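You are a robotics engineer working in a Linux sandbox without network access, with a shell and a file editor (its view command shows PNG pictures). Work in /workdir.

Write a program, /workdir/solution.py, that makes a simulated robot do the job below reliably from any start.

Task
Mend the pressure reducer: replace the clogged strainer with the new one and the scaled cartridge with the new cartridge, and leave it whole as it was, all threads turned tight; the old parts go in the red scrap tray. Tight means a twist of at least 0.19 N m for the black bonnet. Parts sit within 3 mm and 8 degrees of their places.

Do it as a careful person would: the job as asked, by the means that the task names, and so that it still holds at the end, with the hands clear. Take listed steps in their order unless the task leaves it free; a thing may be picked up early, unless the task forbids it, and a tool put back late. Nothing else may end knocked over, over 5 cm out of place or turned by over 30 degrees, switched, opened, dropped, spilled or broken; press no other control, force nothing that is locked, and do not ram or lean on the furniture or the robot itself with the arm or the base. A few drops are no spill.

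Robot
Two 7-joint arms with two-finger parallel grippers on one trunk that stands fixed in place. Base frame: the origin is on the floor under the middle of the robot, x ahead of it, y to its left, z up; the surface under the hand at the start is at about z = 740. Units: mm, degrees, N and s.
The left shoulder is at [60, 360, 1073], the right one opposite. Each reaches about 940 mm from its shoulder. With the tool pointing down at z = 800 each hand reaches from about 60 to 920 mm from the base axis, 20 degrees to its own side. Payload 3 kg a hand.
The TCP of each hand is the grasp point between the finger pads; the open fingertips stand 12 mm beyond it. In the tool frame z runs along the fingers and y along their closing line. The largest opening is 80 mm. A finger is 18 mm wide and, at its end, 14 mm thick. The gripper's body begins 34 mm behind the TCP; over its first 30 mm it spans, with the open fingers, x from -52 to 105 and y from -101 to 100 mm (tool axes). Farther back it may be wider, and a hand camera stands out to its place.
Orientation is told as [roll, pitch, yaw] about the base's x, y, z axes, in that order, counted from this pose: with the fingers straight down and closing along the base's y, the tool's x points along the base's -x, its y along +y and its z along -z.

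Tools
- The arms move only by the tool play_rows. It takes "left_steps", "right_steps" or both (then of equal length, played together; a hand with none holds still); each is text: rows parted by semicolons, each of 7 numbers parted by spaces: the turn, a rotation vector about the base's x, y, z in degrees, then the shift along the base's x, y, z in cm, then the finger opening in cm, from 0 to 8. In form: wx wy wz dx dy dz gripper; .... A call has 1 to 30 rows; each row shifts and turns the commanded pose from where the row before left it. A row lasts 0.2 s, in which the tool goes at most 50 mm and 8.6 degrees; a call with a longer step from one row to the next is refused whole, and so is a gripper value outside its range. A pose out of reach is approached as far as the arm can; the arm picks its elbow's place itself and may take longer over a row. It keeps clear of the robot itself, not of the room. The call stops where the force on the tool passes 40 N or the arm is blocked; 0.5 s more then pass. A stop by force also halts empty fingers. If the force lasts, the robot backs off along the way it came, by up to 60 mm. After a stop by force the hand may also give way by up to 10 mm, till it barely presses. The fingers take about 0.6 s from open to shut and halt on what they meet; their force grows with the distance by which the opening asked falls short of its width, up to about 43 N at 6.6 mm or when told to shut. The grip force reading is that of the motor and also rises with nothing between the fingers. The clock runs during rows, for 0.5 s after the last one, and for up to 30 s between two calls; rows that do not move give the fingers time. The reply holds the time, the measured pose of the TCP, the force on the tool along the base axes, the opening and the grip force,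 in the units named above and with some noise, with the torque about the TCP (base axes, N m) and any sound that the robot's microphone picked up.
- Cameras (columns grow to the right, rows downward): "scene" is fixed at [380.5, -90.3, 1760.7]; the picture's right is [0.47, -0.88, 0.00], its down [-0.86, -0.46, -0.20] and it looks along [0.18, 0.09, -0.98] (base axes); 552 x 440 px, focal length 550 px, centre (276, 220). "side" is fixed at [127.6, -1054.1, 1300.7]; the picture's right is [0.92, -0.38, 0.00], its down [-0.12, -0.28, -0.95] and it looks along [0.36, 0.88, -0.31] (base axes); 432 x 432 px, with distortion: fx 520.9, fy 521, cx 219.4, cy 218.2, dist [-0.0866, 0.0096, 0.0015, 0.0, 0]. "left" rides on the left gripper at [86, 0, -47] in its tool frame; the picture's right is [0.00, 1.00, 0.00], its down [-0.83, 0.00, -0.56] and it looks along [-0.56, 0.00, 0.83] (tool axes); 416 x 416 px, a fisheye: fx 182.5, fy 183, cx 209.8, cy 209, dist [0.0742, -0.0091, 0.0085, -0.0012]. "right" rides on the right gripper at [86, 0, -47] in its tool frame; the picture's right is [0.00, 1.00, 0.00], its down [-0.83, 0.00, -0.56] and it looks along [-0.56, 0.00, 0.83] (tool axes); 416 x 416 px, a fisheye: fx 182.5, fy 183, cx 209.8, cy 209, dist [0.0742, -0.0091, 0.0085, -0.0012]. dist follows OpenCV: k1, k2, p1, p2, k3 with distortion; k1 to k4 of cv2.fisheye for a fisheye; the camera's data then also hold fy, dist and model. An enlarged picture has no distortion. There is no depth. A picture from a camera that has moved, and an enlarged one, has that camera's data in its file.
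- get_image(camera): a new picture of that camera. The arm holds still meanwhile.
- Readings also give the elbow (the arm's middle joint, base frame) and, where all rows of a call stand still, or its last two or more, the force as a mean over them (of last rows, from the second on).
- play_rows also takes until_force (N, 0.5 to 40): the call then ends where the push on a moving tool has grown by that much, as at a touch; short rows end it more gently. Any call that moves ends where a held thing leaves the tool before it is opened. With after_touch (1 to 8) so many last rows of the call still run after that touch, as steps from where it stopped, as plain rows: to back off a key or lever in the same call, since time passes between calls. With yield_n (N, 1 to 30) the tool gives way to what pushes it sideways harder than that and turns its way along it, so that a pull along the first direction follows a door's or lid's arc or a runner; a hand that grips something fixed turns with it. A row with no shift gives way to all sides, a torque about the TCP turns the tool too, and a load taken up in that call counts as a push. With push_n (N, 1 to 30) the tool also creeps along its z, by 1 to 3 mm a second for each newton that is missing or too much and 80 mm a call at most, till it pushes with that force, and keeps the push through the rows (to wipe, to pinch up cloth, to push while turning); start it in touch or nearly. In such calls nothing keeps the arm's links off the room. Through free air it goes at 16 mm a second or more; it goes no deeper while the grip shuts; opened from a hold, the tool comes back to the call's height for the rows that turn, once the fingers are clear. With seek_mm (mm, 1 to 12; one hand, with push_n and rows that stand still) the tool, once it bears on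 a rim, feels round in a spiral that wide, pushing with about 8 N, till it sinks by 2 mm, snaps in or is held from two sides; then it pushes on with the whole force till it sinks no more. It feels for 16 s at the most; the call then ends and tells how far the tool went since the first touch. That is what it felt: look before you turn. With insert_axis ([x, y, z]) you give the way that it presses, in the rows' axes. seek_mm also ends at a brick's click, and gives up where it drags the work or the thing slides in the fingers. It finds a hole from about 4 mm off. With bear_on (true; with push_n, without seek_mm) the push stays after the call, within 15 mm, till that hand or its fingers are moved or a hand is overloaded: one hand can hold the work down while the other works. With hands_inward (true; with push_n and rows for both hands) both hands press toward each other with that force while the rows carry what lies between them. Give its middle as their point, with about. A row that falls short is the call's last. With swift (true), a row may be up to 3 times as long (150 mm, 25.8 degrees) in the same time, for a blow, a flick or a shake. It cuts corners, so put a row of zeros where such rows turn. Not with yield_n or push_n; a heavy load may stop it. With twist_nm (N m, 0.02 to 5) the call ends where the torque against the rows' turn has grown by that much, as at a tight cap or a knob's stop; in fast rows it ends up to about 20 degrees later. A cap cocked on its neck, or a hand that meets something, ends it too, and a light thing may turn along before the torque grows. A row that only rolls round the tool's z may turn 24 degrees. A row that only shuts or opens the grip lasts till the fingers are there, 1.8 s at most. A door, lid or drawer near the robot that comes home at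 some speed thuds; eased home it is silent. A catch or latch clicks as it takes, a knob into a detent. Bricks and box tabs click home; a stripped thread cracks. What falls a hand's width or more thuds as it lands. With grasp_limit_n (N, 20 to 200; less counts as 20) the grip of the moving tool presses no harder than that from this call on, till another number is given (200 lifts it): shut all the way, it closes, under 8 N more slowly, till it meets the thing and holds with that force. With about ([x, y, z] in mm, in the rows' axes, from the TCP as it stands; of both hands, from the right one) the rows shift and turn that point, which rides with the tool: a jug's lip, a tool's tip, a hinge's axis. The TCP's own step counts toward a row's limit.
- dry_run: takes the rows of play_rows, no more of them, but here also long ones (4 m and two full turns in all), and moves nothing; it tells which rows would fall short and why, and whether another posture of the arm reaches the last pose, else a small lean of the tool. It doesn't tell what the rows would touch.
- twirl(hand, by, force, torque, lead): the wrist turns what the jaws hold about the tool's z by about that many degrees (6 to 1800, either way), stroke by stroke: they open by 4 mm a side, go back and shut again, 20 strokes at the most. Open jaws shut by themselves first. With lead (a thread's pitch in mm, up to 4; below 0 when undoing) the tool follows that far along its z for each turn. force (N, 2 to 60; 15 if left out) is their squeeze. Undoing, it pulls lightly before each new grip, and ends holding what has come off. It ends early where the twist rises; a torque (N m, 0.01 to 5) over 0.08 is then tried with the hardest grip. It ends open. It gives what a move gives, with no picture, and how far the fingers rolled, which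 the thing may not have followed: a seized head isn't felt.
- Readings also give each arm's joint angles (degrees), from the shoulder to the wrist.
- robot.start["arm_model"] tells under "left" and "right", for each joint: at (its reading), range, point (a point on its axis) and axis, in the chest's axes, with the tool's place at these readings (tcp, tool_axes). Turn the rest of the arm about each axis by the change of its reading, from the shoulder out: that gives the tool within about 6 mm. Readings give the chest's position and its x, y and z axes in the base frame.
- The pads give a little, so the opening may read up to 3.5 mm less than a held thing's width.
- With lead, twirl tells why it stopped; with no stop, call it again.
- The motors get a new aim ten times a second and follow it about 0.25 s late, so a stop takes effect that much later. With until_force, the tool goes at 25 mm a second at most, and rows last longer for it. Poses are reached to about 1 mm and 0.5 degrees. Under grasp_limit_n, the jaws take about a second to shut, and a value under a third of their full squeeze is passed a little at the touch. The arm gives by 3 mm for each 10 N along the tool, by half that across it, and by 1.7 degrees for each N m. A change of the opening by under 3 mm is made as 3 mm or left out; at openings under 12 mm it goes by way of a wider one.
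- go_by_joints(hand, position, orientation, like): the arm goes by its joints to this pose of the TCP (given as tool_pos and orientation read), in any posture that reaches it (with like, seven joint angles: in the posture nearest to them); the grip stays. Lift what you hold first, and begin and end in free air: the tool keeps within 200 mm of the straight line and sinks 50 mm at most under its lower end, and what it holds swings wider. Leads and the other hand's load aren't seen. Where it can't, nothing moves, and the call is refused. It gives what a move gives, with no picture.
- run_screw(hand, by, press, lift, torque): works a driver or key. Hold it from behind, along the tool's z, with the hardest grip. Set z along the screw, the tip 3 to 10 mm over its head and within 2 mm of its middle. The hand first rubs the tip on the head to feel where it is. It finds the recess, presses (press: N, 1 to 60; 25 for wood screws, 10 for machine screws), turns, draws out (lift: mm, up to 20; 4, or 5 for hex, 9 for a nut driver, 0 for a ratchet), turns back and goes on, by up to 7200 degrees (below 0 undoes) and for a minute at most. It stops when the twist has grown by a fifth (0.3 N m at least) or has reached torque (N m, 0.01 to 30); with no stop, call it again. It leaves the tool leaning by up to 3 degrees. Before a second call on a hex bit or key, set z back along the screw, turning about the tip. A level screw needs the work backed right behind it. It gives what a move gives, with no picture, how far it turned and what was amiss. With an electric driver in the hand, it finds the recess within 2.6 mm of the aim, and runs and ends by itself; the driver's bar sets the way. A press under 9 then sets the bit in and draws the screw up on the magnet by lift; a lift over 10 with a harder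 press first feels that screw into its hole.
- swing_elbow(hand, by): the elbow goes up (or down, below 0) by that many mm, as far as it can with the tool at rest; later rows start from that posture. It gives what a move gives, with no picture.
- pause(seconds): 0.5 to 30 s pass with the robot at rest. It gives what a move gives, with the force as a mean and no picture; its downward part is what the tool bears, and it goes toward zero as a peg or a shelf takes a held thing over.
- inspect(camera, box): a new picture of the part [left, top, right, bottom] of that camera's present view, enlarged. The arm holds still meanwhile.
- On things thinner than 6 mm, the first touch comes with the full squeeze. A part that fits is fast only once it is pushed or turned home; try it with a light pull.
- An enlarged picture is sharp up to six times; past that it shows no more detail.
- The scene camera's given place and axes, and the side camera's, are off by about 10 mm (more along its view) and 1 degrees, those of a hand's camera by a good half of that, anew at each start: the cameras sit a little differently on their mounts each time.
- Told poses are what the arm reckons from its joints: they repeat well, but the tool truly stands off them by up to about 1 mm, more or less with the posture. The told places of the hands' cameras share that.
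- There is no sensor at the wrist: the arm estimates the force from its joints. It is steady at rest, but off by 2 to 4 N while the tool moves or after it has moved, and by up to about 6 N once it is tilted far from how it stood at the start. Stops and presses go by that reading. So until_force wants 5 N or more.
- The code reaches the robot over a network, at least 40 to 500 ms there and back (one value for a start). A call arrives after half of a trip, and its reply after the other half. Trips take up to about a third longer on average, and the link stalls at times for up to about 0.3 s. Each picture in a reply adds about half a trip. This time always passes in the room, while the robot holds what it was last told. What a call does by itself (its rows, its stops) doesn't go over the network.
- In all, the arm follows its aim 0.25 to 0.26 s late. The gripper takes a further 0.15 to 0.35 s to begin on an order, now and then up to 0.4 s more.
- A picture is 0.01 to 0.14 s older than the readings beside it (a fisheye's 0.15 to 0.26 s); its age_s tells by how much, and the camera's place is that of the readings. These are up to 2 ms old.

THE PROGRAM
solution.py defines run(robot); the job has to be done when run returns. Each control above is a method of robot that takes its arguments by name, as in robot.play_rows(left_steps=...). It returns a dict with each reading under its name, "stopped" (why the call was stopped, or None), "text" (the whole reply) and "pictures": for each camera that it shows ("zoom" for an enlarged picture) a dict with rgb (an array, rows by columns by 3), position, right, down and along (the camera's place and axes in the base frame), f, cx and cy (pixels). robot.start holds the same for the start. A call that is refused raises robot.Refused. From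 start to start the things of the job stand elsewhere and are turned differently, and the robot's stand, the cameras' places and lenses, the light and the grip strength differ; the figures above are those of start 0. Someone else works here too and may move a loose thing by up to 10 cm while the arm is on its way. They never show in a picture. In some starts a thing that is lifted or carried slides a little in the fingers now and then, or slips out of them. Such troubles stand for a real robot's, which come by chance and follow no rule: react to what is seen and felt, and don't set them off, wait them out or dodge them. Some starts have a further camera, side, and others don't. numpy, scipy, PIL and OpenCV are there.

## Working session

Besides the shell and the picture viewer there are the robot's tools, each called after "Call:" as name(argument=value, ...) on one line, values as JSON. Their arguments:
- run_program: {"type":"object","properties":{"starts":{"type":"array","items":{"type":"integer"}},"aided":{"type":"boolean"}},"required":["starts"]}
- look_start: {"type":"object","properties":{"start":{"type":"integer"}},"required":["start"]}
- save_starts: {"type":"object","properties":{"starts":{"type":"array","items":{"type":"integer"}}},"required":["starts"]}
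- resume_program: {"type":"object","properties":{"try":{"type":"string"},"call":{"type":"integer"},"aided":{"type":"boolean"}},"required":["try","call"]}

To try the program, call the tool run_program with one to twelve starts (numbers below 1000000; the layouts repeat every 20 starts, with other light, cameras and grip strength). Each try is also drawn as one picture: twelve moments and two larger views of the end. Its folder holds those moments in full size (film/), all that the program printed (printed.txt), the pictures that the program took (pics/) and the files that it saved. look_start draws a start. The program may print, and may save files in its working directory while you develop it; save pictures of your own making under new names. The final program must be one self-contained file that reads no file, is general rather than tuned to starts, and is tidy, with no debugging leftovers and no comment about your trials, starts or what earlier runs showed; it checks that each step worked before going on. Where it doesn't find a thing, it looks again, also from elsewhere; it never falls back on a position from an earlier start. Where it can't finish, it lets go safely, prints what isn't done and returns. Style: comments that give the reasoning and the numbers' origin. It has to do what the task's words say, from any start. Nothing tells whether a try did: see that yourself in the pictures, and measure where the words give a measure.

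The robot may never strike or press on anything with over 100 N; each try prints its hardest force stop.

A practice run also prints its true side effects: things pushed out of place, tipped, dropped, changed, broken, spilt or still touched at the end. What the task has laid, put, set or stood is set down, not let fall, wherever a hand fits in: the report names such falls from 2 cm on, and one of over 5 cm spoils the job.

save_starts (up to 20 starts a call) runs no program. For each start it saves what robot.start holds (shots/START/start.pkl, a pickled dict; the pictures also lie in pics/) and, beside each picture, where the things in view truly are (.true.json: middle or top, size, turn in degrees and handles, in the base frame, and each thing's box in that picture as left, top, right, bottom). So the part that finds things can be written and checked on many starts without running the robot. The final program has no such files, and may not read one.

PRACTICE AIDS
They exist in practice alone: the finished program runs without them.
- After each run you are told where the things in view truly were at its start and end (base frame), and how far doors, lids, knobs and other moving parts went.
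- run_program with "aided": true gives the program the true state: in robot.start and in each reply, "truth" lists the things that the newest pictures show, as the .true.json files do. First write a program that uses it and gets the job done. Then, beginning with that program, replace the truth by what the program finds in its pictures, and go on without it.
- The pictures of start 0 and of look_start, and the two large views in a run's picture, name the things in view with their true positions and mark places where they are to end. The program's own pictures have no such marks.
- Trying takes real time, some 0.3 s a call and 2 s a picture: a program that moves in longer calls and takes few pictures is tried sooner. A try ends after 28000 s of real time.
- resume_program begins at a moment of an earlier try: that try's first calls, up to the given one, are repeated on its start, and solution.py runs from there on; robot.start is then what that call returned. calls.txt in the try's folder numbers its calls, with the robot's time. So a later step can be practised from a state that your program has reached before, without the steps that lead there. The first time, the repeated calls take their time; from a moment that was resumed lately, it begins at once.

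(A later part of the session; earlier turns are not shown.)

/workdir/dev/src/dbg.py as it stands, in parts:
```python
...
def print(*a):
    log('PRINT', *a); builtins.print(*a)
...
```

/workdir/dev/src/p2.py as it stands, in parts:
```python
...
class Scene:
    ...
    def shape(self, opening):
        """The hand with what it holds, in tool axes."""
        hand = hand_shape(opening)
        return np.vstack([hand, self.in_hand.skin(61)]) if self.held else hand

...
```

Call:
run_program(starts=[201,202,203,204,205,206,209,212,213,214], aided=false)

```text
start 201: the program ran to its end; ended at 683 s after 458 calls; force stops 0; side effects: none; picture: runs/031_start201/film.png
truly, at the start (base frame, mm): new strainer middle [481.0, -183.0, 759.0], turned 10.0 degrees; new cartridge middle [585.0, -136.0, 769.0], turned -48.0 degrees; black bonnet middle [485.0, -35.0, 857.0], turned -90.0 degrees; scrap top [421.0, 160.0, 744.0], turned -109.0 degrees; long cut tube middle [590.0, 260.0, 754.0], turned 0.0 degrees; long cut tube middle [542.0, 260.0, 754.0], turned 0.0 degrees; long cut tube middle [638.0, 260.0, 754.0], turned 0.0 degrees; red-handled ball valve middle [454.0, 349.0, 765.0], turned -84.0 degrees; red scrap tray middle [421.0, 160.0, 754.0], turned -109.0 degrees; bright copper tee middle [397.0, 286.0, 749.0], turned 175.0 degrees
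truly, at the end (base frame, mm): new strainer middle [485.0, -34.0, 803.0], turned 8.0 degrees; new cartridge middle [486.0, -34.0, 818.0], turned -48.0 degrees; black bonnet middle [485.0, -35.0, 857.0], turned 93.0 degrees; clogged strainer middle [445.0, 152.0, 763.0], turned -105.0 degrees; scaled cartridge middle [403.0, 167.0, 773.0], turned -90.0 degrees; scrap top [421.0, 160.0, 744.0], turned -109.0 degrees; red scrap tray middle [421.0, 160.0, 754.0], turned -109.0 degrees; long cut tube middle [542.0, 260.0, 754.0], turned 0.0 degrees; bright copper tee middle [397.0, 286.0, 749.0], turned 175.0 degrees; long cut tube middle [590.0, 260.0, 754.0], turned 0.0 degrees; red-handled ball valve middle [454.0, 349.0, 765.0], turned -84.0 degrees; long cut tube middle [638.0, 260.0, 754.0], turned 0.0 degrees; bright end cap middle [402.0, 395.0, 747.0], turned 90.0 degrees; blue-handled ball valve middle [434.0, 562.0, 765.0], turned -98.0 degrees; bright end cap middle [400.0, 505.0, 747.0], turned 90.0 degrees; bright end cap middle [394.0, 450.0, 747.0], turned 90.0 degrees
Done.

start 202: the program ran to its end; ended at 744 s after 465 calls; force stops 0; side effects: none; picture: runs/031_start202/film.png
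truly, at the start (base frame, mm): new strainer middle [450.0, -10.0, 759.0], turned 8.0 degrees; new cartridge middle [617.0, -148.0, 769.0], turned 52.0 degrees; black bonnet middle [535.0, -35.0, 857.0], turned -90.0 degrees; scrap top [464.0, 152.0, 744.0], turned -99.0 degrees; long cut tube middle [592.0, 260.0, 754.0], turned 0.0 degrees; long cut tube middle [640.0, 260.0, 754.0], turned 0.0 degrees; red-handled ball valve middle [504.0, 349.0, 765.0], turned -84.0 degrees; bright copper tee middle [447.0, 286.0, 749.0], turned 175.0 degrees; red scrap tray middle [464.0, 152.0, 754.0], turned -99.0 degrees; long cut tube middle [688.0, 260.0, 754.0], turned 0.0 degrees; pressure reducer leaflet middle [828.0, -24.0, 873.0], turned -96.0 degrees; bright end cap middle [452.0, 395.0, 747.0], turned 90.0 degrees; bright copper elbow middle [517.0, 456.0, 749.0], turned 155.0 degrees; bright end cap middle [444.0, 450.0, 747.0], turned 90.0 degrees
truly, at the end (base frame, mm): new strainer middle [535.0, -34.0, 803.0], turned 9.0 degrees; new cartridge middle [535.0, -34.0, 818.0], turned 52.0 degrees; black bonnet middle [535.0, -35.0, 857.0], turned 63.0 degrees; clogged strainer middle [488.0, 146.0, 763.0], turned -91.0 degrees; scaled cartridge middle [443.0, 156.0, 773.0], turned -90.0 degrees; scrap top [464.0, 152.0, 744.0], turned -99.0 degrees; red scrap tray middle [464.0, 152.0, 754.0], turned -99.0 degrees; bright copper tee middle [447.0, 286.0, 749.0], turned 175.0 degrees; long cut tube middle [592.0, 260.0, 754.0], turned 0.0 degrees; red-handled ball valve middle [504.0, 349.0, 765.0], turned -84.0 degrees; long cut tube middle [640.0, 260.0, 754.0], turned 0.0 degrees; long cut tube middle [688.0, 260.0, 754.0], turned 0.0 degrees; bright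 end cap middle [452.0, 395.0, 747.0], turned 90.0 degrees; blue-handled ball valve middle [484.0, 562.0, 765.0], turned -98.0 degrees; bright end cap middle [444.0, 450.0, 747.0], turned 90.0 degrees; bright end cap middle [450.0, 505.0, 747.0], turned 90.0 degrees
Trouble: the new cartridge may have been moved
Done.

start 203: the program ran to its end; ended at 784 s after 495 calls; force stops 0; side effects: none; picture: runs/031_start203/film.png
truly, at the start (base frame, mm): new strainer middle [568.0, -181.0, 759.0], turned 88.0 degrees; new cartridge middle [695.0, -132.0, 769.0], turned 8.0 degrees; black bonnet middle [535.0, -35.0, 857.0], turned -90.0 degrees; scrap top [487.0, 174.0, 744.0], turned -54.0 degrees; long cut tube middle [640.0, 260.0, 754.0], turned 0.0 degrees; long cut tube middle [688.0, 260.0, 754.0], turned 0.0 degrees; long cut tube middle [592.0, 260.0, 754.0], turned 0.0 degrees; red-handled ball valve middle [504.0, 349.0, 765.0], turned -84.0 degrees; red scrap tray middle [487.0, 174.0, 754.0], turned -54.0 degrees; bright copper tee middle [447.0, 286.0, 749.0], turned 175.0 degrees; pressure reducer leaflet middle [854.0, -30.0, 873.0], turned -92.0 degrees
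truly, at the end (base frame, mm): new strainer middle [535.0, -35.0, 803.0], turned 88.0 degrees; new cartridge middle [535.0, -35.0, 818.0], turned 8.0 degrees; black bonnet middle [535.0, -35.0, 857.0], turned 92.0 degrees; clogged strainer middle [469.0, 159.0, 763.0], turned -90.0 degrees; scaled cartridge middle [505.0, 188.0, 773.0], turned -90.0 degrees; scrap top [487.0, 174.0, 744.0], turned -54.0 degrees; red scrap tray middle [487.0, 174.0, 754.0], turned -54.0 degrees; bright copper tee middle [447.0, 286.0, 749.0], turned 175.0 degrees; long cut tube middle [592.0, 260.0, 754.0], turned 0.0 degrees; red-handled ball valve middle [504.0, 349.0, 765.0], turned -84.0 degrees; long cut tube middle [640.0, 260.0, 754.0], turned 0.0 degrees; long cut tube middle [688.0, 260.0, 754.0], turned 0.0 degrees; bright end cap middle [452.0, 395.0, 747.0], turned 90.0 degrees; blue-handled ball valve middle [484.0, 562.0, 765.0], turned -98.0 degrees; bright end cap middle [444.0, 450.0, 747.0], turned 90.0 degrees; bright end cap middle [450.0, 505.0, 747.0], turned 90.0 degrees
Trouble: the hand met something on the way down
Done.

start 204: the program ran to its end; ended at 749 s after 490 calls; force stops 0; side effects: none; picture: runs/031_start204/film.png
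truly, at the start (base frame, mm): new strainer middle [457.0, -13.0, 759.0], turned -73.0 degrees; new cartridge middle [439.0, -93.0, 769.0], turned 178.0 degrees; black bonnet middle [535.0, 15.0, 857.0], turned -90.0 degrees; scrap top [667.0, 31.0, 744.0], turned 124.0 degrees; long cut tube middle [592.0, 310.0, 754.0], turned 0.0 degrees; long cut tube middle [640.0, 310.0, 754.0], turned 0.0 degrees; long cut tube middle [688.0, 310.0, 754.0], turned 0.0 degrees; red-handled ball valve middle [504.0, 399.0, 765.0], turned -84.0 degrees; bright copper tee middle [447.0, 336.0, 749.0], turned 175.0 degrees; pressure reducer leaflet middle [866.0, 19.0, 873.0], turned -90.0 degrees; red scrap tray middle [667.0, 31.0, 754.0], turned 124.0 degrees; bright end cap middle [452.0, 445.0, 747.0], turned 90.0 degrees
truly, at the end (base frame, mm): new strainer middle [536.0, 15.0, 803.0], turned -72.0 degrees; new cartridge middle [536.0, 15.0, 818.0], turned 178.0 degrees; black bonnet middle [535.0, 15.0, 857.0], turned 93.0 degrees; clogged strainer middle [646.0, 17.0, 763.0], turned -75.0 degrees; scaled cartridge middle [689.0, 45.0, 773.0], turned -90.0 degrees; scrap top [667.0, 31.0, 744.0], turned 124.0 degrees; red scrap tray middle [667.0, 31.0, 754.0], turned 124.0 degrees; pressure reducer leaflet middle [866.0, 19.0, 873.0], turned -90.0 degrees; bright end cap middle [444.0, 500.0, 747.0], turned 90.0 degrees; bright end cap middle [452.0, 445.0, 747.0], turned 90.0 degrees; red-handled ball valve middle [504.0, 399.0, 765.0], turned -84.0 degrees; long cut tube middle [640.0, 310.0, 754.0], turned 0.0 degrees; bright end cap middle [450.0, 555.0, 747.0], turned 90.0 degrees; long cut tube middle [688.0, 310.0, 754.0], turned 0.0 degrees; long cut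 tube middle [592.0, 310.0, 754.0], turned 0.0 degrees; blue-handled ball valve middle [484.0, 612.0, 765.0], turned -98.0 degrees
Trouble: stopped in row 10 (right hand): the held thing left the tool
Trouble: stopped in row 11 (right hand): the held thing left the tool
Trouble: stopped in row 8 (right hand): the held thing left the tool
Done.

start 205: the program ran to its end; ended at 715 s after 432 calls; force stops 0; side effects: none; picture: runs/031_start205/film.png
truly, at the start (base frame, mm): new strainer middle [583.0, -110.0, 759.0], turned 55.0 degrees; new cartridge middle [654.0, -17.0, 769.0], turned 164.0 degrees; black bonnet middle [485.0, -35.0, 857.0], turned -90.0 degrees; scrap top [554.0, 120.0, 744.0], turned -108.0 degrees; long cut tube middle [542.0, 260.0, 754.0], turned 0.0 degrees; red-handled ball valve middle [454.0, 349.0, 765.0], turned -84.0 degrees; long cut tube middle [590.0, 260.0, 754.0], turned 0.0 degrees; red scrap tray middle [554.0, 120.0, 754.0], turned -108.0 degrees; bright copper tee middle [397.0, 286.0, 749.0], turned 175.0 degrees; long cut tube middle [638.0, 260.0, 754.0], turned 0.0 degrees
truly, at the end (base frame, mm): new strainer middle [484.0, -35.0, 803.0], turned 55.0 degrees; new cartridge middle [484.0, -35.0, 818.0], turned 164.0 degrees; black bonnet middle [485.0, -35.0, 857.0], turned 33.0 degrees; clogged strainer middle [530.0, 127.0, 763.0], turned -120.0 degrees; scaled cartridge middle [577.0, 113.0, 773.0], turned -90.0 degrees; scrap top [554.0, 120.0, 744.0], turned -108.0 degrees; red scrap tray middle [554.0, 120.0, 754.0], turned -108.0 degrees; long cut tube middle [542.0, 260.0, 754.0], turned 0.0 degrees; long cut tube middle [590.0, 260.0, 754.0], turned 0.0 degrees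; long cut tube middle [638.0, 260.0, 754.0], turned 0.0 degrees; bright copper tee middle [397.0, 286.0, 749.0], turned 175.0 degrees; red-handled ball valve middle [454.0, 349.0, 765.0], turned -84.0 degrees; blue-handled ball valve middle [434.0, 562.0, 765.0], turned -98.0 degrees; bright end cap middle [400.0, 505.0, 747.0], turned 90.0 degrees; bright end cap middle [394.0, 450.0, 747.0], turned 90.0 degrees; bright copper elbow middle [467.0, 456.0, 749.0], turned 155.0 degrees
Done.

start 206: the program ran to its end; ended at 769 s after 492 calls; force stops 0; side effects: none; picture: runs/031_start206/film.png
truly, at the start (base frame, mm): new strainer middle [457.0, -44.0, 759.0], turned 60.0 degrees; new cartridge middle [646.0, -157.0, 769.0], turned -4.0 degrees; black bonnet middle [585.0, 15.0, 857.0], turned -90.0 degrees; scrap top [534.0, 195.0, 744.0], turned -101.0 degrees; bright copper tee middle [497.0, 336.0, 749.0], turned 175.0 degrees; red-handled ball valve middle [554.0, 399.0, 765.0], turned -84.0 degrees; red scrap tray middle [534.0, 195.0, 754.0], turned -101.0 degrees; bright end cap middle [502.0, 445.0, 747.0], turned 90.0 degrees; long cut tube middle [642.0, 310.0, 754.0], turned 0.0 degrees; bright end cap middle [494.0, 500.0, 747.0], turned 90.0 degrees; long cut tube middle [690.0, 310.0, 754.0], turned 0.0 degrees; bright copper elbow middle [567.0, 506.0, 749.0], turned 155.0 degrees; bright end cap middle [500.0, 555.0, 747.0], turned 90.0 degrees; long cut tube middle [738.0, 310.0, 754.0], turned 0.0 degrees
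truly, at the end (base frame, mm): new strainer middle [585.0, 15.0, 803.0], turned 60.0 degrees; new cartridge middle [586.0, 15.0, 818.0], turned -4.0 degrees; black bonnet middle [585.0, 15.0, 857.0], turned 62.0 degrees; clogged strainer middle [559.0, 190.0, 763.0], turned -89.0 degrees; scaled cartridge middle [509.0, 198.0, 773.0], turned -90.0 degrees; scrap top [534.0, 195.0, 744.0], turned -101.0 degrees; red scrap tray middle [534.0, 195.0, 754.0], turned -101.0 degrees; long cut tube middle [642.0, 310.0, 754.0], turned 0.0 degrees; bright copper tee middle [497.0, 336.0, 749.0], turned 175.0 degrees; long cut tube middle [690.0, 310.0, 754.0], turned 0.0 degrees; red-handled ball valve middle [554.0, 399.0, 765.0], turned -84.0 degrees; long cut tube middle [738.0, 310.0, 754.0], turned 0.0 degrees; bright end cap middle [502.0, 445.0, 747.0], turned 90.0 degrees; bright end cap middle [494.0, 500.0, 747.0], turned 90.0 degrees; pressure reducer leaflet middle [863.0, -13.0, 873.0], turned -89.0 degrees; bright end cap middle [500.0, 555.0, 747.0], turned 90.0 degrees
Done.

start 209: the program ran to its end; ended at 675 s after 443 calls; force stops 0; side effects: none; picture: runs/031_start209/film.png
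truly, at the start (base frame, mm): new strainer middle [586.0, 120.0, 759.0], turned -27.0 degrees; new cartridge middle [369.0, -102.0, 769.0], turned 83.0 degrees; black bonnet middle [485.0, 65.0, 857.0], turned -90.0 degrees; scrap top [483.0, 239.0, 744.0], turned -97.0 degrees; red-handled ball valve middle [454.0, 449.0, 765.0], turned -84.0 degrees; long cut tube middle [542.0, 360.0, 754.0], turned 0.0 degrees; bright copper tee middle [397.0, 386.0, 749.0], turned 175.0 degrees; long cut tube middle [590.0, 360.0, 754.0], turned 0.0 degrees; bright end cap middle [402.0, 495.0, 747.0], turned 90.0 degrees; red scrap tray middle [483.0, 239.0, 754.0], turned -97.0 degrees; long cut tube middle [638.0, 360.0, 754.0], turned 0.0 degrees; bright copper elbow middle [468.0, 556.0, 749.0], turned 155.0 degrees; bright end cap middle [394.0, 550.0, 747.0], turned 90.0 degrees
truly, at the end (base frame, mm): new strainer middle [485.0, 66.0, 803.0], turned -28.0 degrees; new cartridge middle [485.0, 66.0, 818.0], turned 92.0 degrees; black bonnet middle [485.0, 65.0, 857.0], turned 48.0 degrees; clogged strainer middle [506.0, 235.0, 763.0], turned -90.0 degrees; scaled cartridge middle [459.0, 243.0, 773.0], turned -94.0 degrees; scrap top [483.0, 239.0, 744.0], turned -97.0 degrees; red scrap tray middle [483.0, 239.0, 754.0], turned -97.0 degrees; long cut tube middle [542.0, 360.0, 754.0], turned 0.0 degrees; long cut tube middle [590.0, 360.0, 754.0], turned 0.0 degrees; long cut tube middle [638.0, 360.0, 754.0], turned 0.0 degrees; bright copper tee middle [397.0, 386.0, 749.0], turned 175.0 degrees; red-handled ball valve middle [454.0, 449.0, 765.0], turned -84.0 degrees; pressure reducer leaflet middle [759.0, 45.0, 873.0], turned -95.0 degrees; bright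 end cap middle [402.0, 495.0, 747.0], turned 90.0 degrees; bright end cap middle [394.0, 550.0, 747.0], turned 90.0 degrees; bright copper elbow middle [468.0, 556.0, 749.0], turned 155.0 degrees
Trouble: the new cartridge may have been moved
Done.

start 212: the program ran to its end; ended at 788 s after 452 calls; force stops 0; side effects: none; picture: runs/031_start212/film.png
truly, at the start (base frame, mm): new strainer middle [717.0, -67.0, 759.0], turned 91.0 degrees; new cartridge middle [469.0, -162.0, 769.0], turned -175.0 degrees; black bonnet middle [535.0, -85.0, 857.0], turned -90.0 degrees; scrap top [507.0, 86.0, 744.0], turned -77.0 degrees; long cut tube middle [592.0, 210.0, 754.0], turned 0.0 degrees; long cut tube middle [640.0, 210.0, 754.0], turned 0.0 degrees; long cut tube middle [688.0, 210.0, 754.0], turned 0.0 degrees; red scrap tray middle [507.0, 86.0, 754.0], turned -77.0 degrees; red-handled ball valve middle [504.0, 299.0, 765.0], turned -84.0 degrees
truly, at the end (base frame, mm): new strainer middle [536.0, -85.0, 803.0], turned 92.0 degrees; new cartridge middle [536.0, -84.0, 818.0], turned -175.0 degrees; black bonnet middle [535.0, -85.0, 857.0], turned 94.0 degrees; clogged strainer middle [483.0, 79.0, 763.0], turned -89.0 degrees; scaled cartridge middle [533.0, 91.0, 773.0], turned -90.0 degrees; scrap top [507.0, 86.0, 744.0], turned -77.0 degrees; red scrap tray middle [507.0, 86.0, 754.0], turned -77.0 degrees; bright copper tee middle [447.0, 236.0, 749.0], turned 175.0 degrees; long cut tube middle [592.0, 210.0, 754.0], turned 0.0 degrees; long cut tube middle [640.0, 210.0, 754.0], turned 0.0 degrees; red-handled ball valve middle [504.0, 299.0, 765.0], turned -84.0 degrees; long cut tube middle [688.0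, 210.0, 754.0], turned 0.0 degrees; bright end cap middle [452.0, 345.0, 747.0], turned 90.0 degrees; blue-handled ball valve middle [484.0, 512.0, 765.0], turned -98.0 degrees; bright end cap middle [450.0, 455.0, 747.0], turned 90.0 degrees; bright end cap middle [444.0, 400.0, 747.0], turned 90.0 degrees
Done.

start 213: the program ran to its end; ended at 817 s after 498 calls; force stops 0; side effects: none; picture: runs/031_start213/film.png
truly, at the start (base frame, mm): new strainer middle [442.0, -42.0, 759.0], turned -111.0 degrees; new cartridge middle [616.0, 20.0, 769.0], turned 67.0 degrees; black bonnet middle [535.0, -85.0, 857.0], turned -90.0 degrees; scrap top [473.0, 123.0, 744.0], turned -71.0 degrees; red-handled ball valve middle [504.0, 299.0, 765.0], turned -84.0 degrees; bright copper tee middle [447.0, 236.0, 749.0], turned 175.0 degrees; long cut tube middle [592.0, 210.0, 754.0], turned 0.0 degrees; red scrap tray middle [473.0, 123.0, 754.0], turned -71.0 degrees; long cut tube middle [640.0, 210.0, 754.0], turned 0.0 degrees; bright end cap middle [452.0, 345.0, 747.0], turned 90.0 degrees; long cut tube middle [688.0, 210.0, 754.0], turned 0.0 degrees; bright end cap middle [444.0, 400.0, 747.0], turned 90.0 degrees; bright copper elbow middle [518.0, 406.0, 749.0], turned 155.0 degrees; bright end cap middle [450.0, 455.0, 747.0], turned 90.0 degrees
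truly, at the end (base frame, mm): new strainer middle [534.0, -85.0, 803.0], turned -111.0 degrees; new cartridge middle [534.0, -84.0, 818.0], turned 65.0 degrees; black bonnet middle [535.0, -85.0, 857.0], turned 94.0 degrees; clogged strainer middle [451.0, 115.0, 763.0], turned -135.0 degrees; scaled cartridge middle [496.0, 133.0, 773.0], turned -90.0 degrees; scrap top [473.0, 123.0, 744.0], turned -71.0 degrees; red scrap tray middle [473.0, 123.0, 754.0], turned -71.0 degrees; bright copper tee middle [447.0, 236.0, 749.0], turned 175.0 degrees; long cut tube middle [592.0, 210.0, 754.0], turned 0.0 degrees; red-handled ball valve middle [504.0, 299.0, 765.0], turned -84.0 degrees; long cut tube middle [640.0, 210.0, 754.0], turned 0.0 degrees; bright end cap middle [452.0, 345.0, 747.0], turned 90.0 degrees; long cut tube middle [688.0, 210.0, 754.0], turned 0.0 degrees; blue-handled ball valve middle [484.0, 512.0, 765.0], turned -98.0 degrees; bright end cap middle [450.0, 455.0, 747.0], turned 90.0 degrees; bright end cap middle [444.0, 400.0, 747.0], turned 90.0 degrees
Trouble: stopped in row 4 (right hand): the held thing left the tool
Done.

start 214: the program ran to its end; ended at 850 s after 456 calls; force stops 0; side effects: none; picture: runs/031_start214/film.png
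truly, at the start (base frame, mm): new strainer middle [595.0, -87.0, 759.0], turned -55.0 degrees; new cartridge middle [465.0, -176.0, 769.0], turned -95.0 degrees; black bonnet middle [485.0, -35.0, 857.0], turned -90.0 degrees; scrap top [438.0, 158.0, 744.0], turned -116.0 degrees; long cut tube middle [638.0, 260.0, 754.0], turned 0.0 degrees; long cut tube middle [590.0, 260.0, 754.0], turned 0.0 degrees; long cut tube middle [542.0, 260.0, 754.0], turned 0.0 degrees; red-handled ball valve middle [454.0, 349.0, 765.0], turned -84.0 degrees; riser leaflet middle [849.0, 450.0, 873.0], turned -90.0 degrees; red scrap tray middle [438.0, 158.0, 754.0], turned -116.0 degrees; bright copper tee middle [397.0, 286.0, 749.0], turned 175.0 degrees; bright copper elbow middle [468.0, 456.0, 749.0], turned 155.0 degrees; pressure reducer leaflet middle [795.0, -54.0, 873.0], turned -93.0 degrees; bright end cap middle [402.0, 395.0, 747.0], turned 90.0 degrees
truly, at the end (base frame, mm): new strainer middle [485.0, -35.0, 803.0], turned -53.0 degrees; new cartridge middle [485.0, -35.0, 818.0], turned -92.0 degrees; black bonnet middle [485.0, -35.0, 857.0], turned 92.0 degrees; clogged strainer middle [460.0, 146.0, 763.0], turned -90.0 degrees; scaled cartridge middle [416.0, 169.0, 773.0], turned -90.0 degrees; scrap top [438.0, 158.0, 744.0], turned -116.0 degrees; red scrap tray middle [438.0, 158.0, 754.0], turned -116.0 degrees; long cut tube middle [542.0, 260.0, 754.0], turned 0.0 degrees; bright copper tee middle [397.0, 286.0, 749.0], turned 175.0 degrees; long cut tube middle [590.0, 260.0, 754.0], turned 0.0 degrees; red-handled ball valve middle [454.0, 349.0, 765.0], turned -84.0 degrees; long cut tube middle [638.0, 260.0, 754.0], turned 0.0 degrees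; bright end cap middle [402.0, 395.0, 747.0], turned 90.0 degrees; blue-handled ball valve middle [434.0, 562.0, 765.0], turned -98.0 degrees; bright end cap middle [400.0, 505.0, 747.0], turned 90.0 degrees; bright end cap middle [394.0, 450.0, 747.0], turned 90.0 degrees
Trouble: the new cartridge may have been moved
Done.
```

```bash
cd /workdir/runs && ls 031_start203 031_start203/film | head -40; ls 031_start203/pics | wc -l; grep -n -i "stopped\|touch" 031_start203/calls.txt | cut -c1-220 | head -40; tail -32 031_start203/calls.txt | cut -c1-260
```

```text
031_start203:
calls.txt
film
film.png
pics
printed.txt
solution.py

031_start203/film:
00_0s.png
01_39s.png
02_65s.png
03_102s.png
04_131s.png
05_191s.png
06_241s.png
07_342s.png
08_429s.png
09_590s.png
10_695s.png
11_784s.png
302
464 740.2 s play_rows
465 741.5 s play_rows
466 742.5 s play_rows
467 745.0 s play_rows
468 746.4 s play_rows
469 750.2 s play_rows
470 751.4 s play_rows
471 752.4 s play_rows
472 754.5 s play_rows
473 755.3 s play_rows
474 756.5 s play_rows
475 757.9 s play_rows
476 759.0 s play_rows
477 760.2 s play_rows
478 761.5 s play_rows
479 762.6 s play_rows
480 763.9 s play_rows
481 765.0 s play_rows
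482 766.2 s play_rows
483 766.3 s inspect
484 767.7 s play_rows
485 768.9 s play_rows
486 770.3 s play_rows
487 770.4 s inspect
488 770.8 s dry_run
489 773.2 s play_rows
490 776.3 s play_rows
491 776.4 s inspect
492 778.4 s dry_run
493 779.6 s play_rows
494 779.7 s inspect
495 784.0 s play_rows
```

View /workdir/runs/031_start204/film.png

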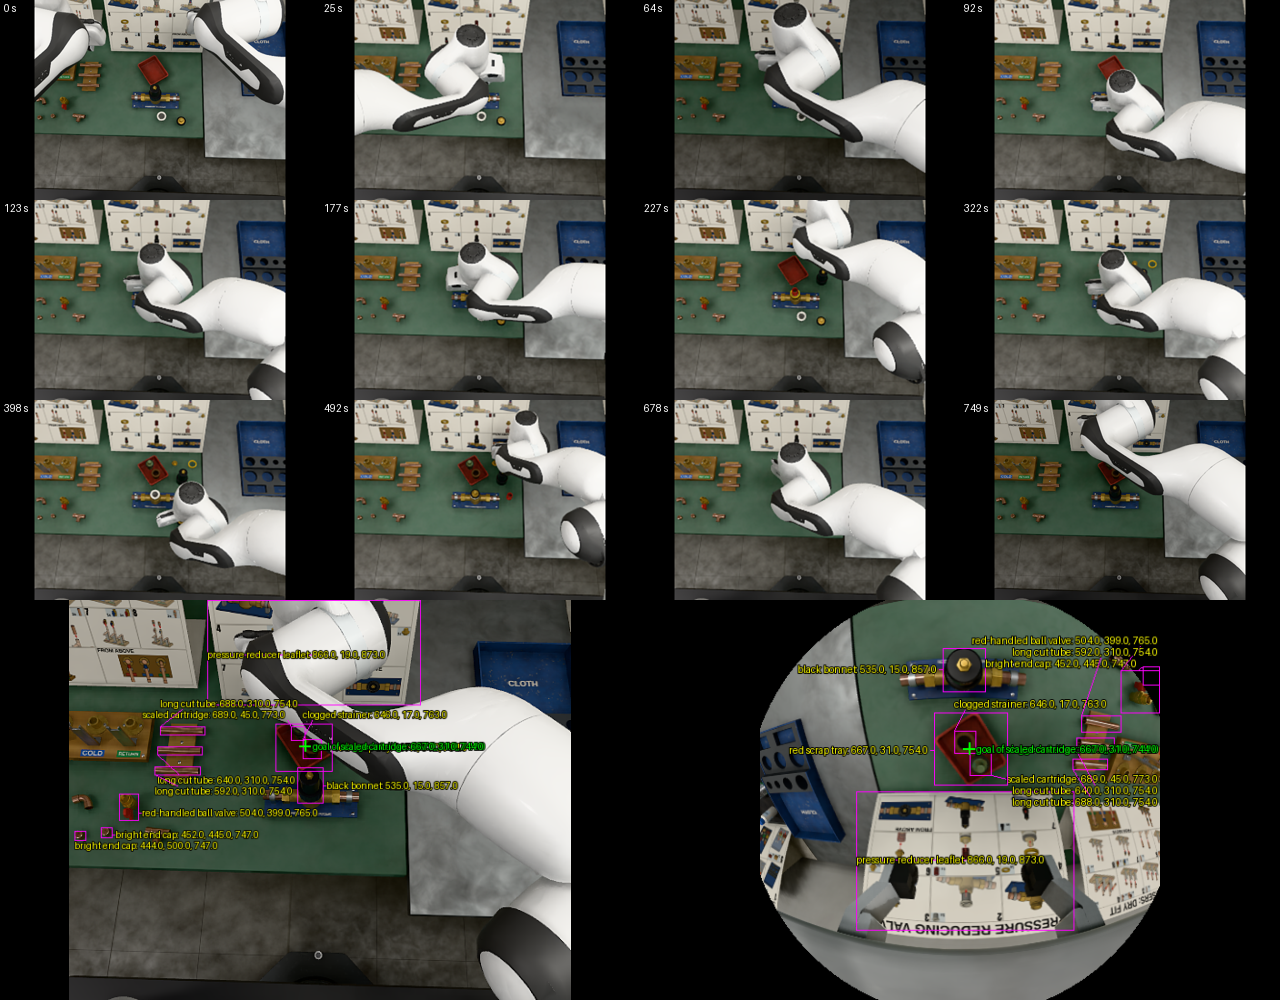

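```bash
cd /workdir/runs && grep -n -B14 -A14 "pause" 031_start203/calls.txt | cut -c1-100; ls 031_start203/pics | head -8; cat 031_start203/printed.txt
```

```text
000_left.json
000_left.png
000_right.json
000_right.png
000_scene.json
000_scene.png
000_side.json
000_side.png
Trouble: the hand met something on the way down
Done.
```

View /workdir/runs/031_start203/film.png

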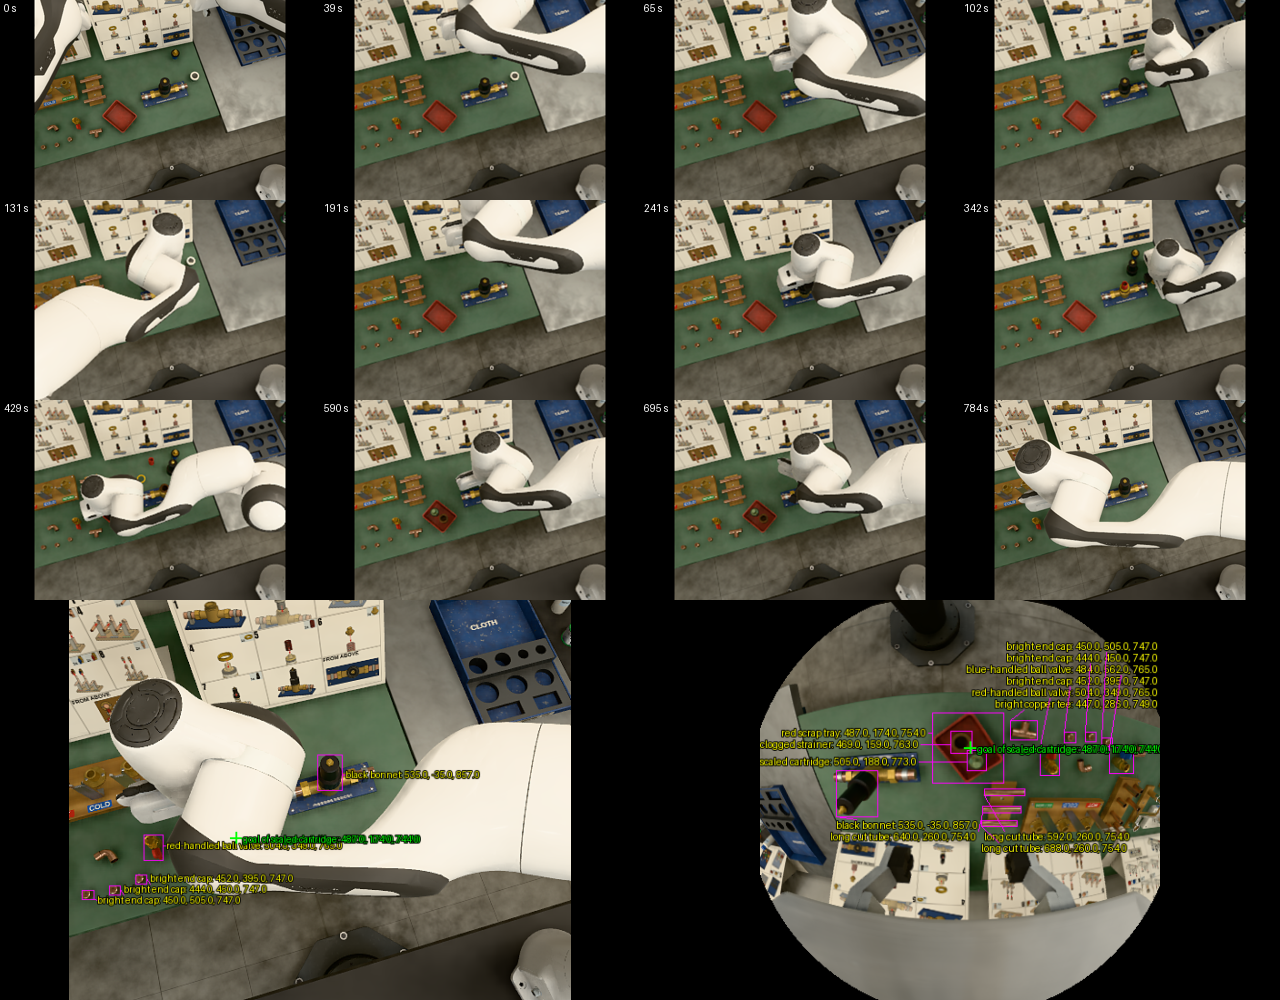

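```bash
cd /workdir/runs && sed -n 50,85p 031_start203/calls.txt; ls 031_start203/pics | grep png | sed -n 20,45p | tr '\n' ' '; cat /workdir/dev/src/dbg.py
```

```text
50 74.1 s get_image
51 74.3 s get_image
52 74.6 s get_image
53 75.7 s inspect
54 79.8 s dry_run
55 82.4 s play_rows
56 83.7 s play_rows
57 83.8 s inspect
58 87.5 s get_image
59 89.4 s inspect
60 91.7 s dry_run
61 93.5 s play_rows
62 93.6 s inspect
63 96.1 s dry_run
64 97.7 s play_rows
65 101.9 s play_rows
66 105.3 s play_rows
67 108.6 s play_rows
68 112.4 s play_rows
69 112.5 s get_image
70 112.7 s inspect
71 113.0 s inspect
72 113.3 s inspect
73 115.5 s play_rows
74 115.6 s get_image
75 115.8 s inspect
76 118.0 s play_rows
77 118.1 s inspect
78 120.5 s play_rows
79 120.6 s inspect
80 123.2 s play_rows
81 123.3 s inspect
82 126.0 s play_rows
83 126.0 s inspect
84 127.9 s play_rows
85 128.0 s inspect
040_zoom.png 042_zoom.png 045_zoom.png 047_zoom.png 050_zoom.png 054_right.png 056_right.png 059_right.png 061_right.png 062_right.png 063_right.png 064_zoom.png 070_zoom.png 071_right.png 073_zoom.png 077_zoom.png 086_left.png 087_zoom.png 088_zoom.png 089_zoom.png 092_left.png 093_zoom.png 095_zoom.png 097_zoom.png 100_zoom.png 102_zoom.png 

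# ---- development only
import pickle, builtins, time, traceback
np.set_printoptions(suppress=True)
_log = open('log.txt', 'w')
_data = []
_truth = {}
_state = {}
TN = {'bonnet': 'black bonnet', 'spring': 'red valve spring', 'spring plate': 'brass spring plate', 'slip ring': 'yellow slip ring',
      'old cartridge': 'scaled cartridge', 'old strainer': 'clogged strainer', 'new strainer': 'new strainer', 'new cartridge': 'new cartridge'}
def log(*a):
    builtins.print('%6.1f' % _state.get('t', 0), *[np.round(x, 1) if isinstance(x, np.ndarray) else round(x, 2) if isinstance(x, float) else x for x in a], file=_log, flush=True)
def print(*a):
    log('PRINT', *a); builtins.print(*a)
class Spy:
    def __init__(s, robot):
        s._r = robot; s.start = robot.start; s.Refused = robot.Refused; s.note(robot.start)
    def note(s, r):
        _state['t'] = r.get('time', _state.get('t', 0))
        for t in r.get('truth', []) or []: _truth[t['name']] = t
    def __getattr__(s, k):
        f = getattr(s._r, k)
        def call(**kw):
            r = f(**kw); s.note(r)
            if k in ('play_rows', 'pause'):
                extra = [e for e in r['text'].split('chest axes')[1].split('\n')[1:] if 'stops so far' not in e]
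                sd = _state['job'].arm.side
                if extra: log('     >>', r[sd + '_tool_pos'], r[sd + '_orientation'], r[sd + '_finger_gap'], r[sd + '_wrist_force'], [e[:110] for e in extra])
            if k == 'dry_run' and 'every row' not in r['text']: log('     dry', r['text'][:120])
            return r
        return call
def _wrap(cls, name, after=None, before=None):
    f = getattr(cls, name)
    def g(self, *a, **k):
        if before: before(self, *a, **k)
        t0 = time.process_time()
        r = f(self, *a, **k)
        _state['cpu'] = time.process_time() - t0
        if after: after(self, r, *a, **k)
        return r
    setattr(cls, name, g)
def _keep(job, view, pic):
    p = dict(pic); p['rgb'] = cv2.imencode('.png', p['rgb'])[1]
    a = job.arm
    _data.append(dict(tag=_state.get('tag', ''), t=_state.get('t'), pic=p, pos=a.pos.copy(), rot=a.rot.copy(), gap=float(a.gap), truth=dict(_truth), mount=a.mount.copy(), mat=a.mat, side=a.side,
                      things={n: (b.foot, b.axis) for n, b in job.things.items()}, held=job.held, carried=(job.carried().foot, job.carried().axis) if job.held else None, fits=[]))
    view.index = len(_data) - 1
_wrap(Scene, 'view', _keep)
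_fit = fit
def fit(view, guess, others, span, tilt=0.01):
    b, sc = _fit(view, guess, others, span, tilt)
    if not hasattr(view, 'index'): return b, sc
    n = [k for k, p in PARTS.items() if p.solid is guess.solid] or ['valve']
    t = _truth.get(TN.get(n[0]))
    if _state.get('quiet'): return b, sc
    return _note(view, guess, b, sc, 'fit')
_identify = identify
def identify(view, guess, others):
    _state['quiet'] = True
    try: b, sc = _identify(view, guess, others)
    finally: _state['quiet'] = False
    return _note(view, guess, b, sc, 'idn')
def _note(view, guess, b, sc, what):
    n = [k for k, p in PARTS.items() if p.solid is guess.solid] or ['valve']
    t = _truth.get(TN.get(n[0]))
    log('    %s #%d' % (what, view.index), n[0], 'sc', float(sc), 'foot', b.foot, 'tilt', round(b.tilt, 1), *(('hd', round(math.degrees(math.atan2(b.axis[1], b.axis[0])))) if b.tilt > 12 else ()), 'shift', b.centre - guess.centre,
        *(('err', b.centre - t['centre'], t['tilt']) if t else ()))
    _data[view.index]['fits'].append((n[0], guess.foot, guess.axis, b.foot, b.axis, sc))
    return b, sc
for _n in ('pick', 'find', 'park', 'scrap', 'fit', 'feel_bench', 'tighten', 'unscrew', 'release', 'recover', 'lower', 'find_tray', 'confirm', 'recheck', 'shove'):
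    def _b(job, *a, _n=_n):
        _state['tag'] = '%s %s' % ('find' if _n == 'confirm' else _n, a[0] if a and isinstance(a[0], str) else job.held); log(_state['tag'].upper() if _n in ('pick', 'find', 'recover') else '  confirm' if _n == 'confirm' else '  ' + _state['tag'], job.arm.side[0], job.arm.pos, job.arm.angles, float(job.arm.gap))
    _wrap(Job, _n, before=_b)
_wrap(Job, 'parking_place', lambda job, r: log('  spot', r[0] - job.bench.centre, r[1].angles, 'cpu', _state['cpu']))
_wrap(Job, 'find', lambda job, r, n, reg: log('  found', r, 'cpu', _state['cpu']))
_wrap(Job, 'find_tray', lambda job, r: log('  tray', job.bench.tray.centre, float(job.bench.tray.heading % 180), *((_truth['scrap']['top'], (_truth['scrap']['yaw'] + 90) % 180) if 'scrap' in _truth else ())))
_wrap(Job, 'survey', lambda job, r: log('SURVEY', job.bench.centre, 'mount', np.round(job.right.mount, 2).tolist(), np.round(job.left.mount, 2).tolist(), 'pipes', job.bench.pipe_heading))
_wrap(Job, 'lower', lambda job, r, *a: log('  short by', float(r)))
_wrap(Job, 'choose', lambda job, r, poses, room, shape: r and log('    chose', r.pos, r.angles, 'cost', float(r.cost), 'clear', room.clearance(r.pos + shape @ attitude(r.angles).T)))
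_wrap(Job, 'plan_pick', lambda job, r, n: r[0] != n and log('  PLAN', r[0]))
_wrap(Arm, 'unwind', before=lambda arm: abs(arm.joints[4]) > 90 and log('  UNWIND', arm.joints))
_wrap(Arm, 'go', lambda arm, r, *a, **k: log('      twist', float(arm.torque[2])) if k.get('swing') == 3 else None)
_mend = Job.mend
def mend(self):
    try: _mend(self)
    except (GiveUp, Trouble): raise
    except Exception: log(traceback.format_exc()); raise
Job.mend = mend
_run = run
_Job = Job
def Job(robot):
    _state['job'] = _Job(robot); return _state['job']
def run(robot):
    try:
        _run(Spy(robot))
    except Exception:
        log(traceback.format_exc()); builtins.print(traceback.format_exc()[-600:])
    finally:
        j = _state['job']
        pickle.dump(_data, open('data.pkl', 'wb'))
        if j.bench: pickle.dump(dict(centre=j.bench.centre, bare=j.bench.mat & ~j.bench.clutter, heights=j.bench.room(j.things.values()).grown[..., 0]), open('bench.pkl', 'wb'))
        for n, t in TN.items():
            if t in _truth: log('END', n, _truth[t]['centre'], _truth[t]['tilt'])
```

View /workdir/runs/031_start203/film/03_102s.png

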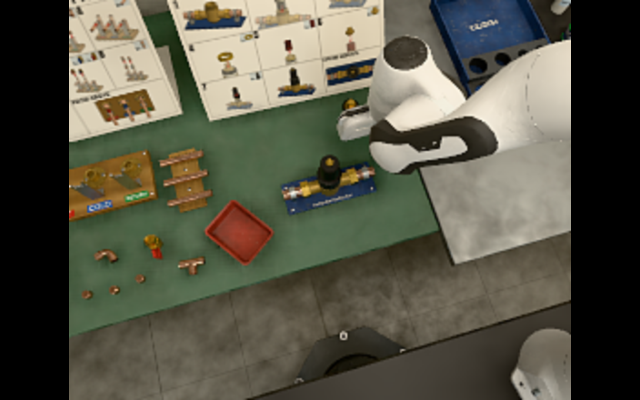

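```bash
cd /workdir/runs/031_start203 && python - <<'E'
import cv2, numpy as np
names=['film/01_39s.png','film/04_131s.png','pics/063_right.png','pics/070_zoom.png','pics/071_right.png','pics/077_zoom.png','pics/086_left.png','pics/092_left.png']
ims=[]
for n in names:
    im=cv2.imread(n); 
    if im.shape[1]==640: im=im[:,120:520]
    im=cv2.resize(im,(400,400)); cv2.putText(im,n,(5,15),0,0.5,(0,255,255),1); ims.append(im)
cv2.imwrite('/workdir/dev/m203.png',np.vstack([np.hstack(ims[:4]),np.hstack(ims[4:])]))
E
```

```text
(no output)
```

View /workdir/dev/m203.png

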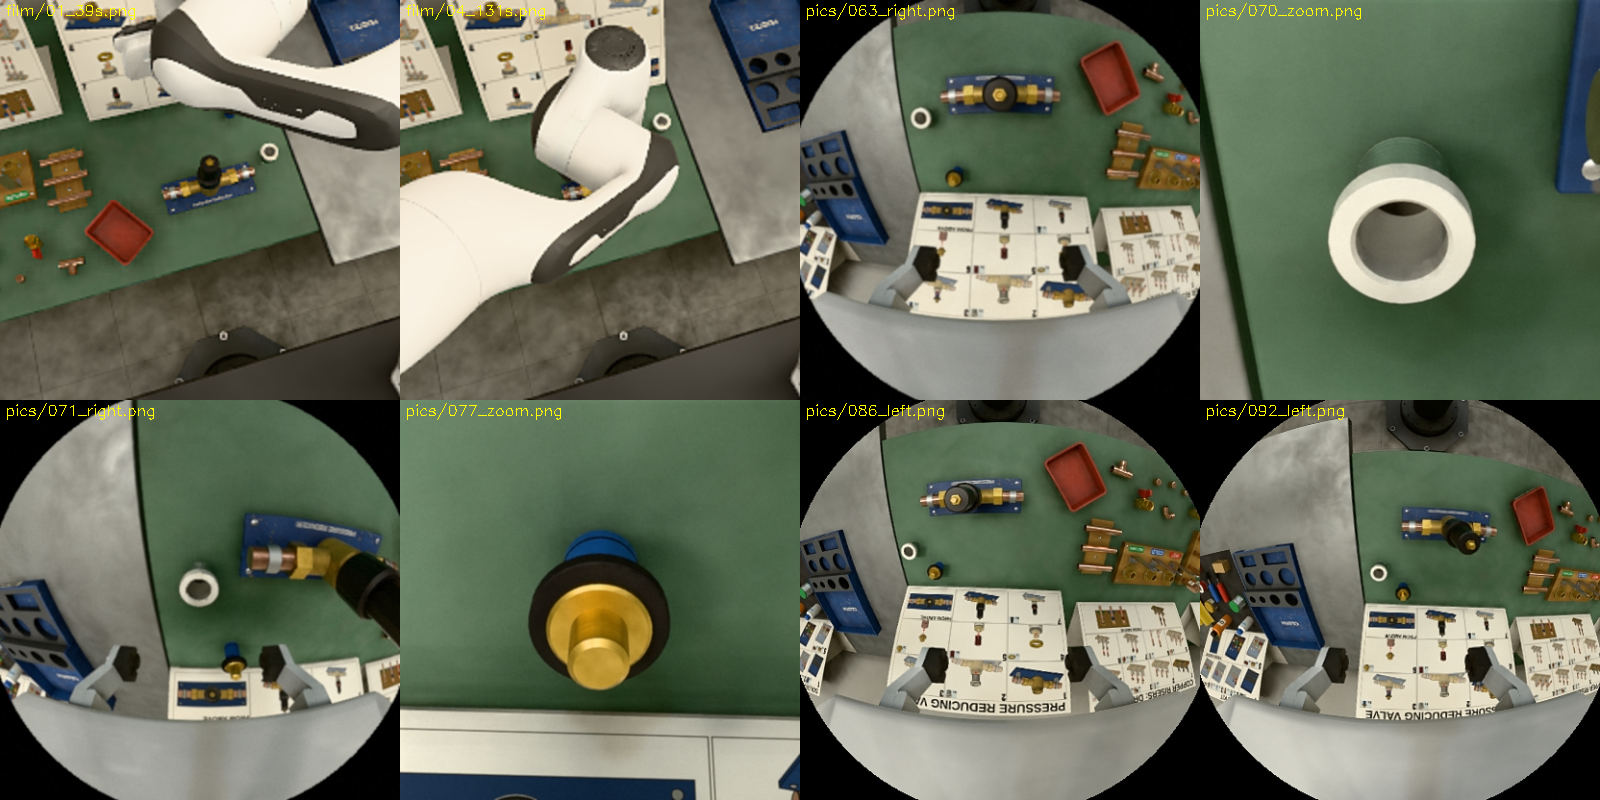

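```bash
cd /workdir && cp solution.py dev/clean_031.py && cat > solution.py <<'E'
def run(robot):
    s = robot.start
    print(s['text'][:900])
    r = robot.get_image(camera='right')
    for t in r.get('truth', []):
        if 'new' in t['name']: print(t['name'], t['centre'], t.get('tilt'))
E
```

```text
(no output)
```

Call:
resume_program(try="031_start203", call=65, aided=true)

```text
start 203: the program ran to its end; ended at 102 s after 1 calls; force stops 0; side effects: pv strainer is still touched; picture: runs/032_start203/film.png
truly, at the start (base frame, mm): new strainer middle [568.0, -181.0, 759.0], turned 88.0 degrees; new cartridge middle [695.0, -132.0, 769.0], turned 8.0 degrees; black bonnet middle [535.0, -35.0, 857.0], turned -90.0 degrees; scrap top [487.0, 174.0, 744.0], turned -54.0 degrees; long cut tube middle [640.0, 260.0, 754.0], turned 0.0 degrees; long cut tube middle [688.0, 260.0, 754.0], turned 0.0 degrees; long cut tube middle [592.0, 260.0, 754.0], turned 0.0 degrees; red-handled ball valve middle [504.0, 349.0, 765.0], turned -84.0 degrees; red scrap tray middle [487.0, 174.0, 754.0], turned -54.0 degrees; bright copper tee middle [447.0, 286.0, 749.0], turned 175.0 degrees; pressure reducer leaflet middle [854.0, -30.0, 873.0], turned -92.0 degrees
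truly, at the end (base frame, mm): new strainer middle [641.0, -188.0, 759.0], turned 88.0 degrees; new cartridge middle [695.0, -132.0, 769.0], turned 8.0 degrees; black bonnet middle [535.0, -35.0, 857.0], turned -90.0 degrees; scrap top [487.0, 174.0, 744.0], turned -54.0 degrees; pressure reducer leaflet middle [854.0, -30.0, 873.0], turned -92.0 degrees; blue soldering case middle [745.0, -520.0, 759.0], turned -90.0 degrees; red scrap tray middle [487.0, 174.0, 754.0], turned -54.0 degrees; blue-handled ball valve middle [484.0, 562.0, 765.0], turned -98.0 degrees; bright end cap middle [444.0, 450.0, 747.0], turned 90.0 degrees; bright end cap middle [450.0, 505.0, 747.0], turned 90.0 degrees; bright end cap middle [452.0, 395.0, 747.0], turned 90.0 degrees; bright copper elbow middle [517.0, 456.0, 749.0], turned 155.0 degrees; red-handled ball valve middle [504.0, 349.0, 765.0], turned -84.0 degrees; medium cut tube middle [558.0, 622.0, 778.0], turned 90.0 degrees; bright copper tee middle [457.0, 634.0, 749.0], turned -172.0 degrees; long cut tube middle [592.0, 260.0, 754.0], turned 0.0 degrees
time: 101.9
left_tool_pos: [399.7, 479.9, 1149.8]
left_orientation: [0.0, 0.1, 0.1]
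left_wrist_force: [-0.2, 0.0, 0.1]
left_torque: [0.12, -0.12, 0.07]
left_finger_gap: 80.0
left_gripper_force: 0.0
left_joint angles: [-4.3, -37.0, -12.2, 141.0, -7.5, 75.7, -12.1]
left_elbow: [-67.1, 368.0, 1374.0]
right_tool_pos: [614.6, -178.1, 790.4]
right_orientation: [0.0, -0.2, 0.0]
right_wrist_force: [-1.1, 0.5, 0.4]
right_torque: [-0.07, -0.11, 0.14]
right_finger_gap: 20.5
right_gripper_force: 0.2
right_joint angles: [7.0, 33.1, 10.6, 118.7, -12.1, 29.0, 26.4]
right_elbow: [296.7, -316.1, 1293.0]
right joints allow a turn about the tool's z of: [140.0, -270.0]
chest position: [-0.1, 0.1, 1073.1]
chest axes: [[1.0, 0.0, 0.0001], [0.0, 1.0, -0.0001], [-0.0001, 0.0001, 1.0]]
stopped in row 4 (right hand): the force on the tool changed by as much as was asked; the commanded pose now lies on the row's 
new strainer [641.0, -188.0, 759.0] 0
new cartridge [695.0, -132.0, 769.0] 0
```

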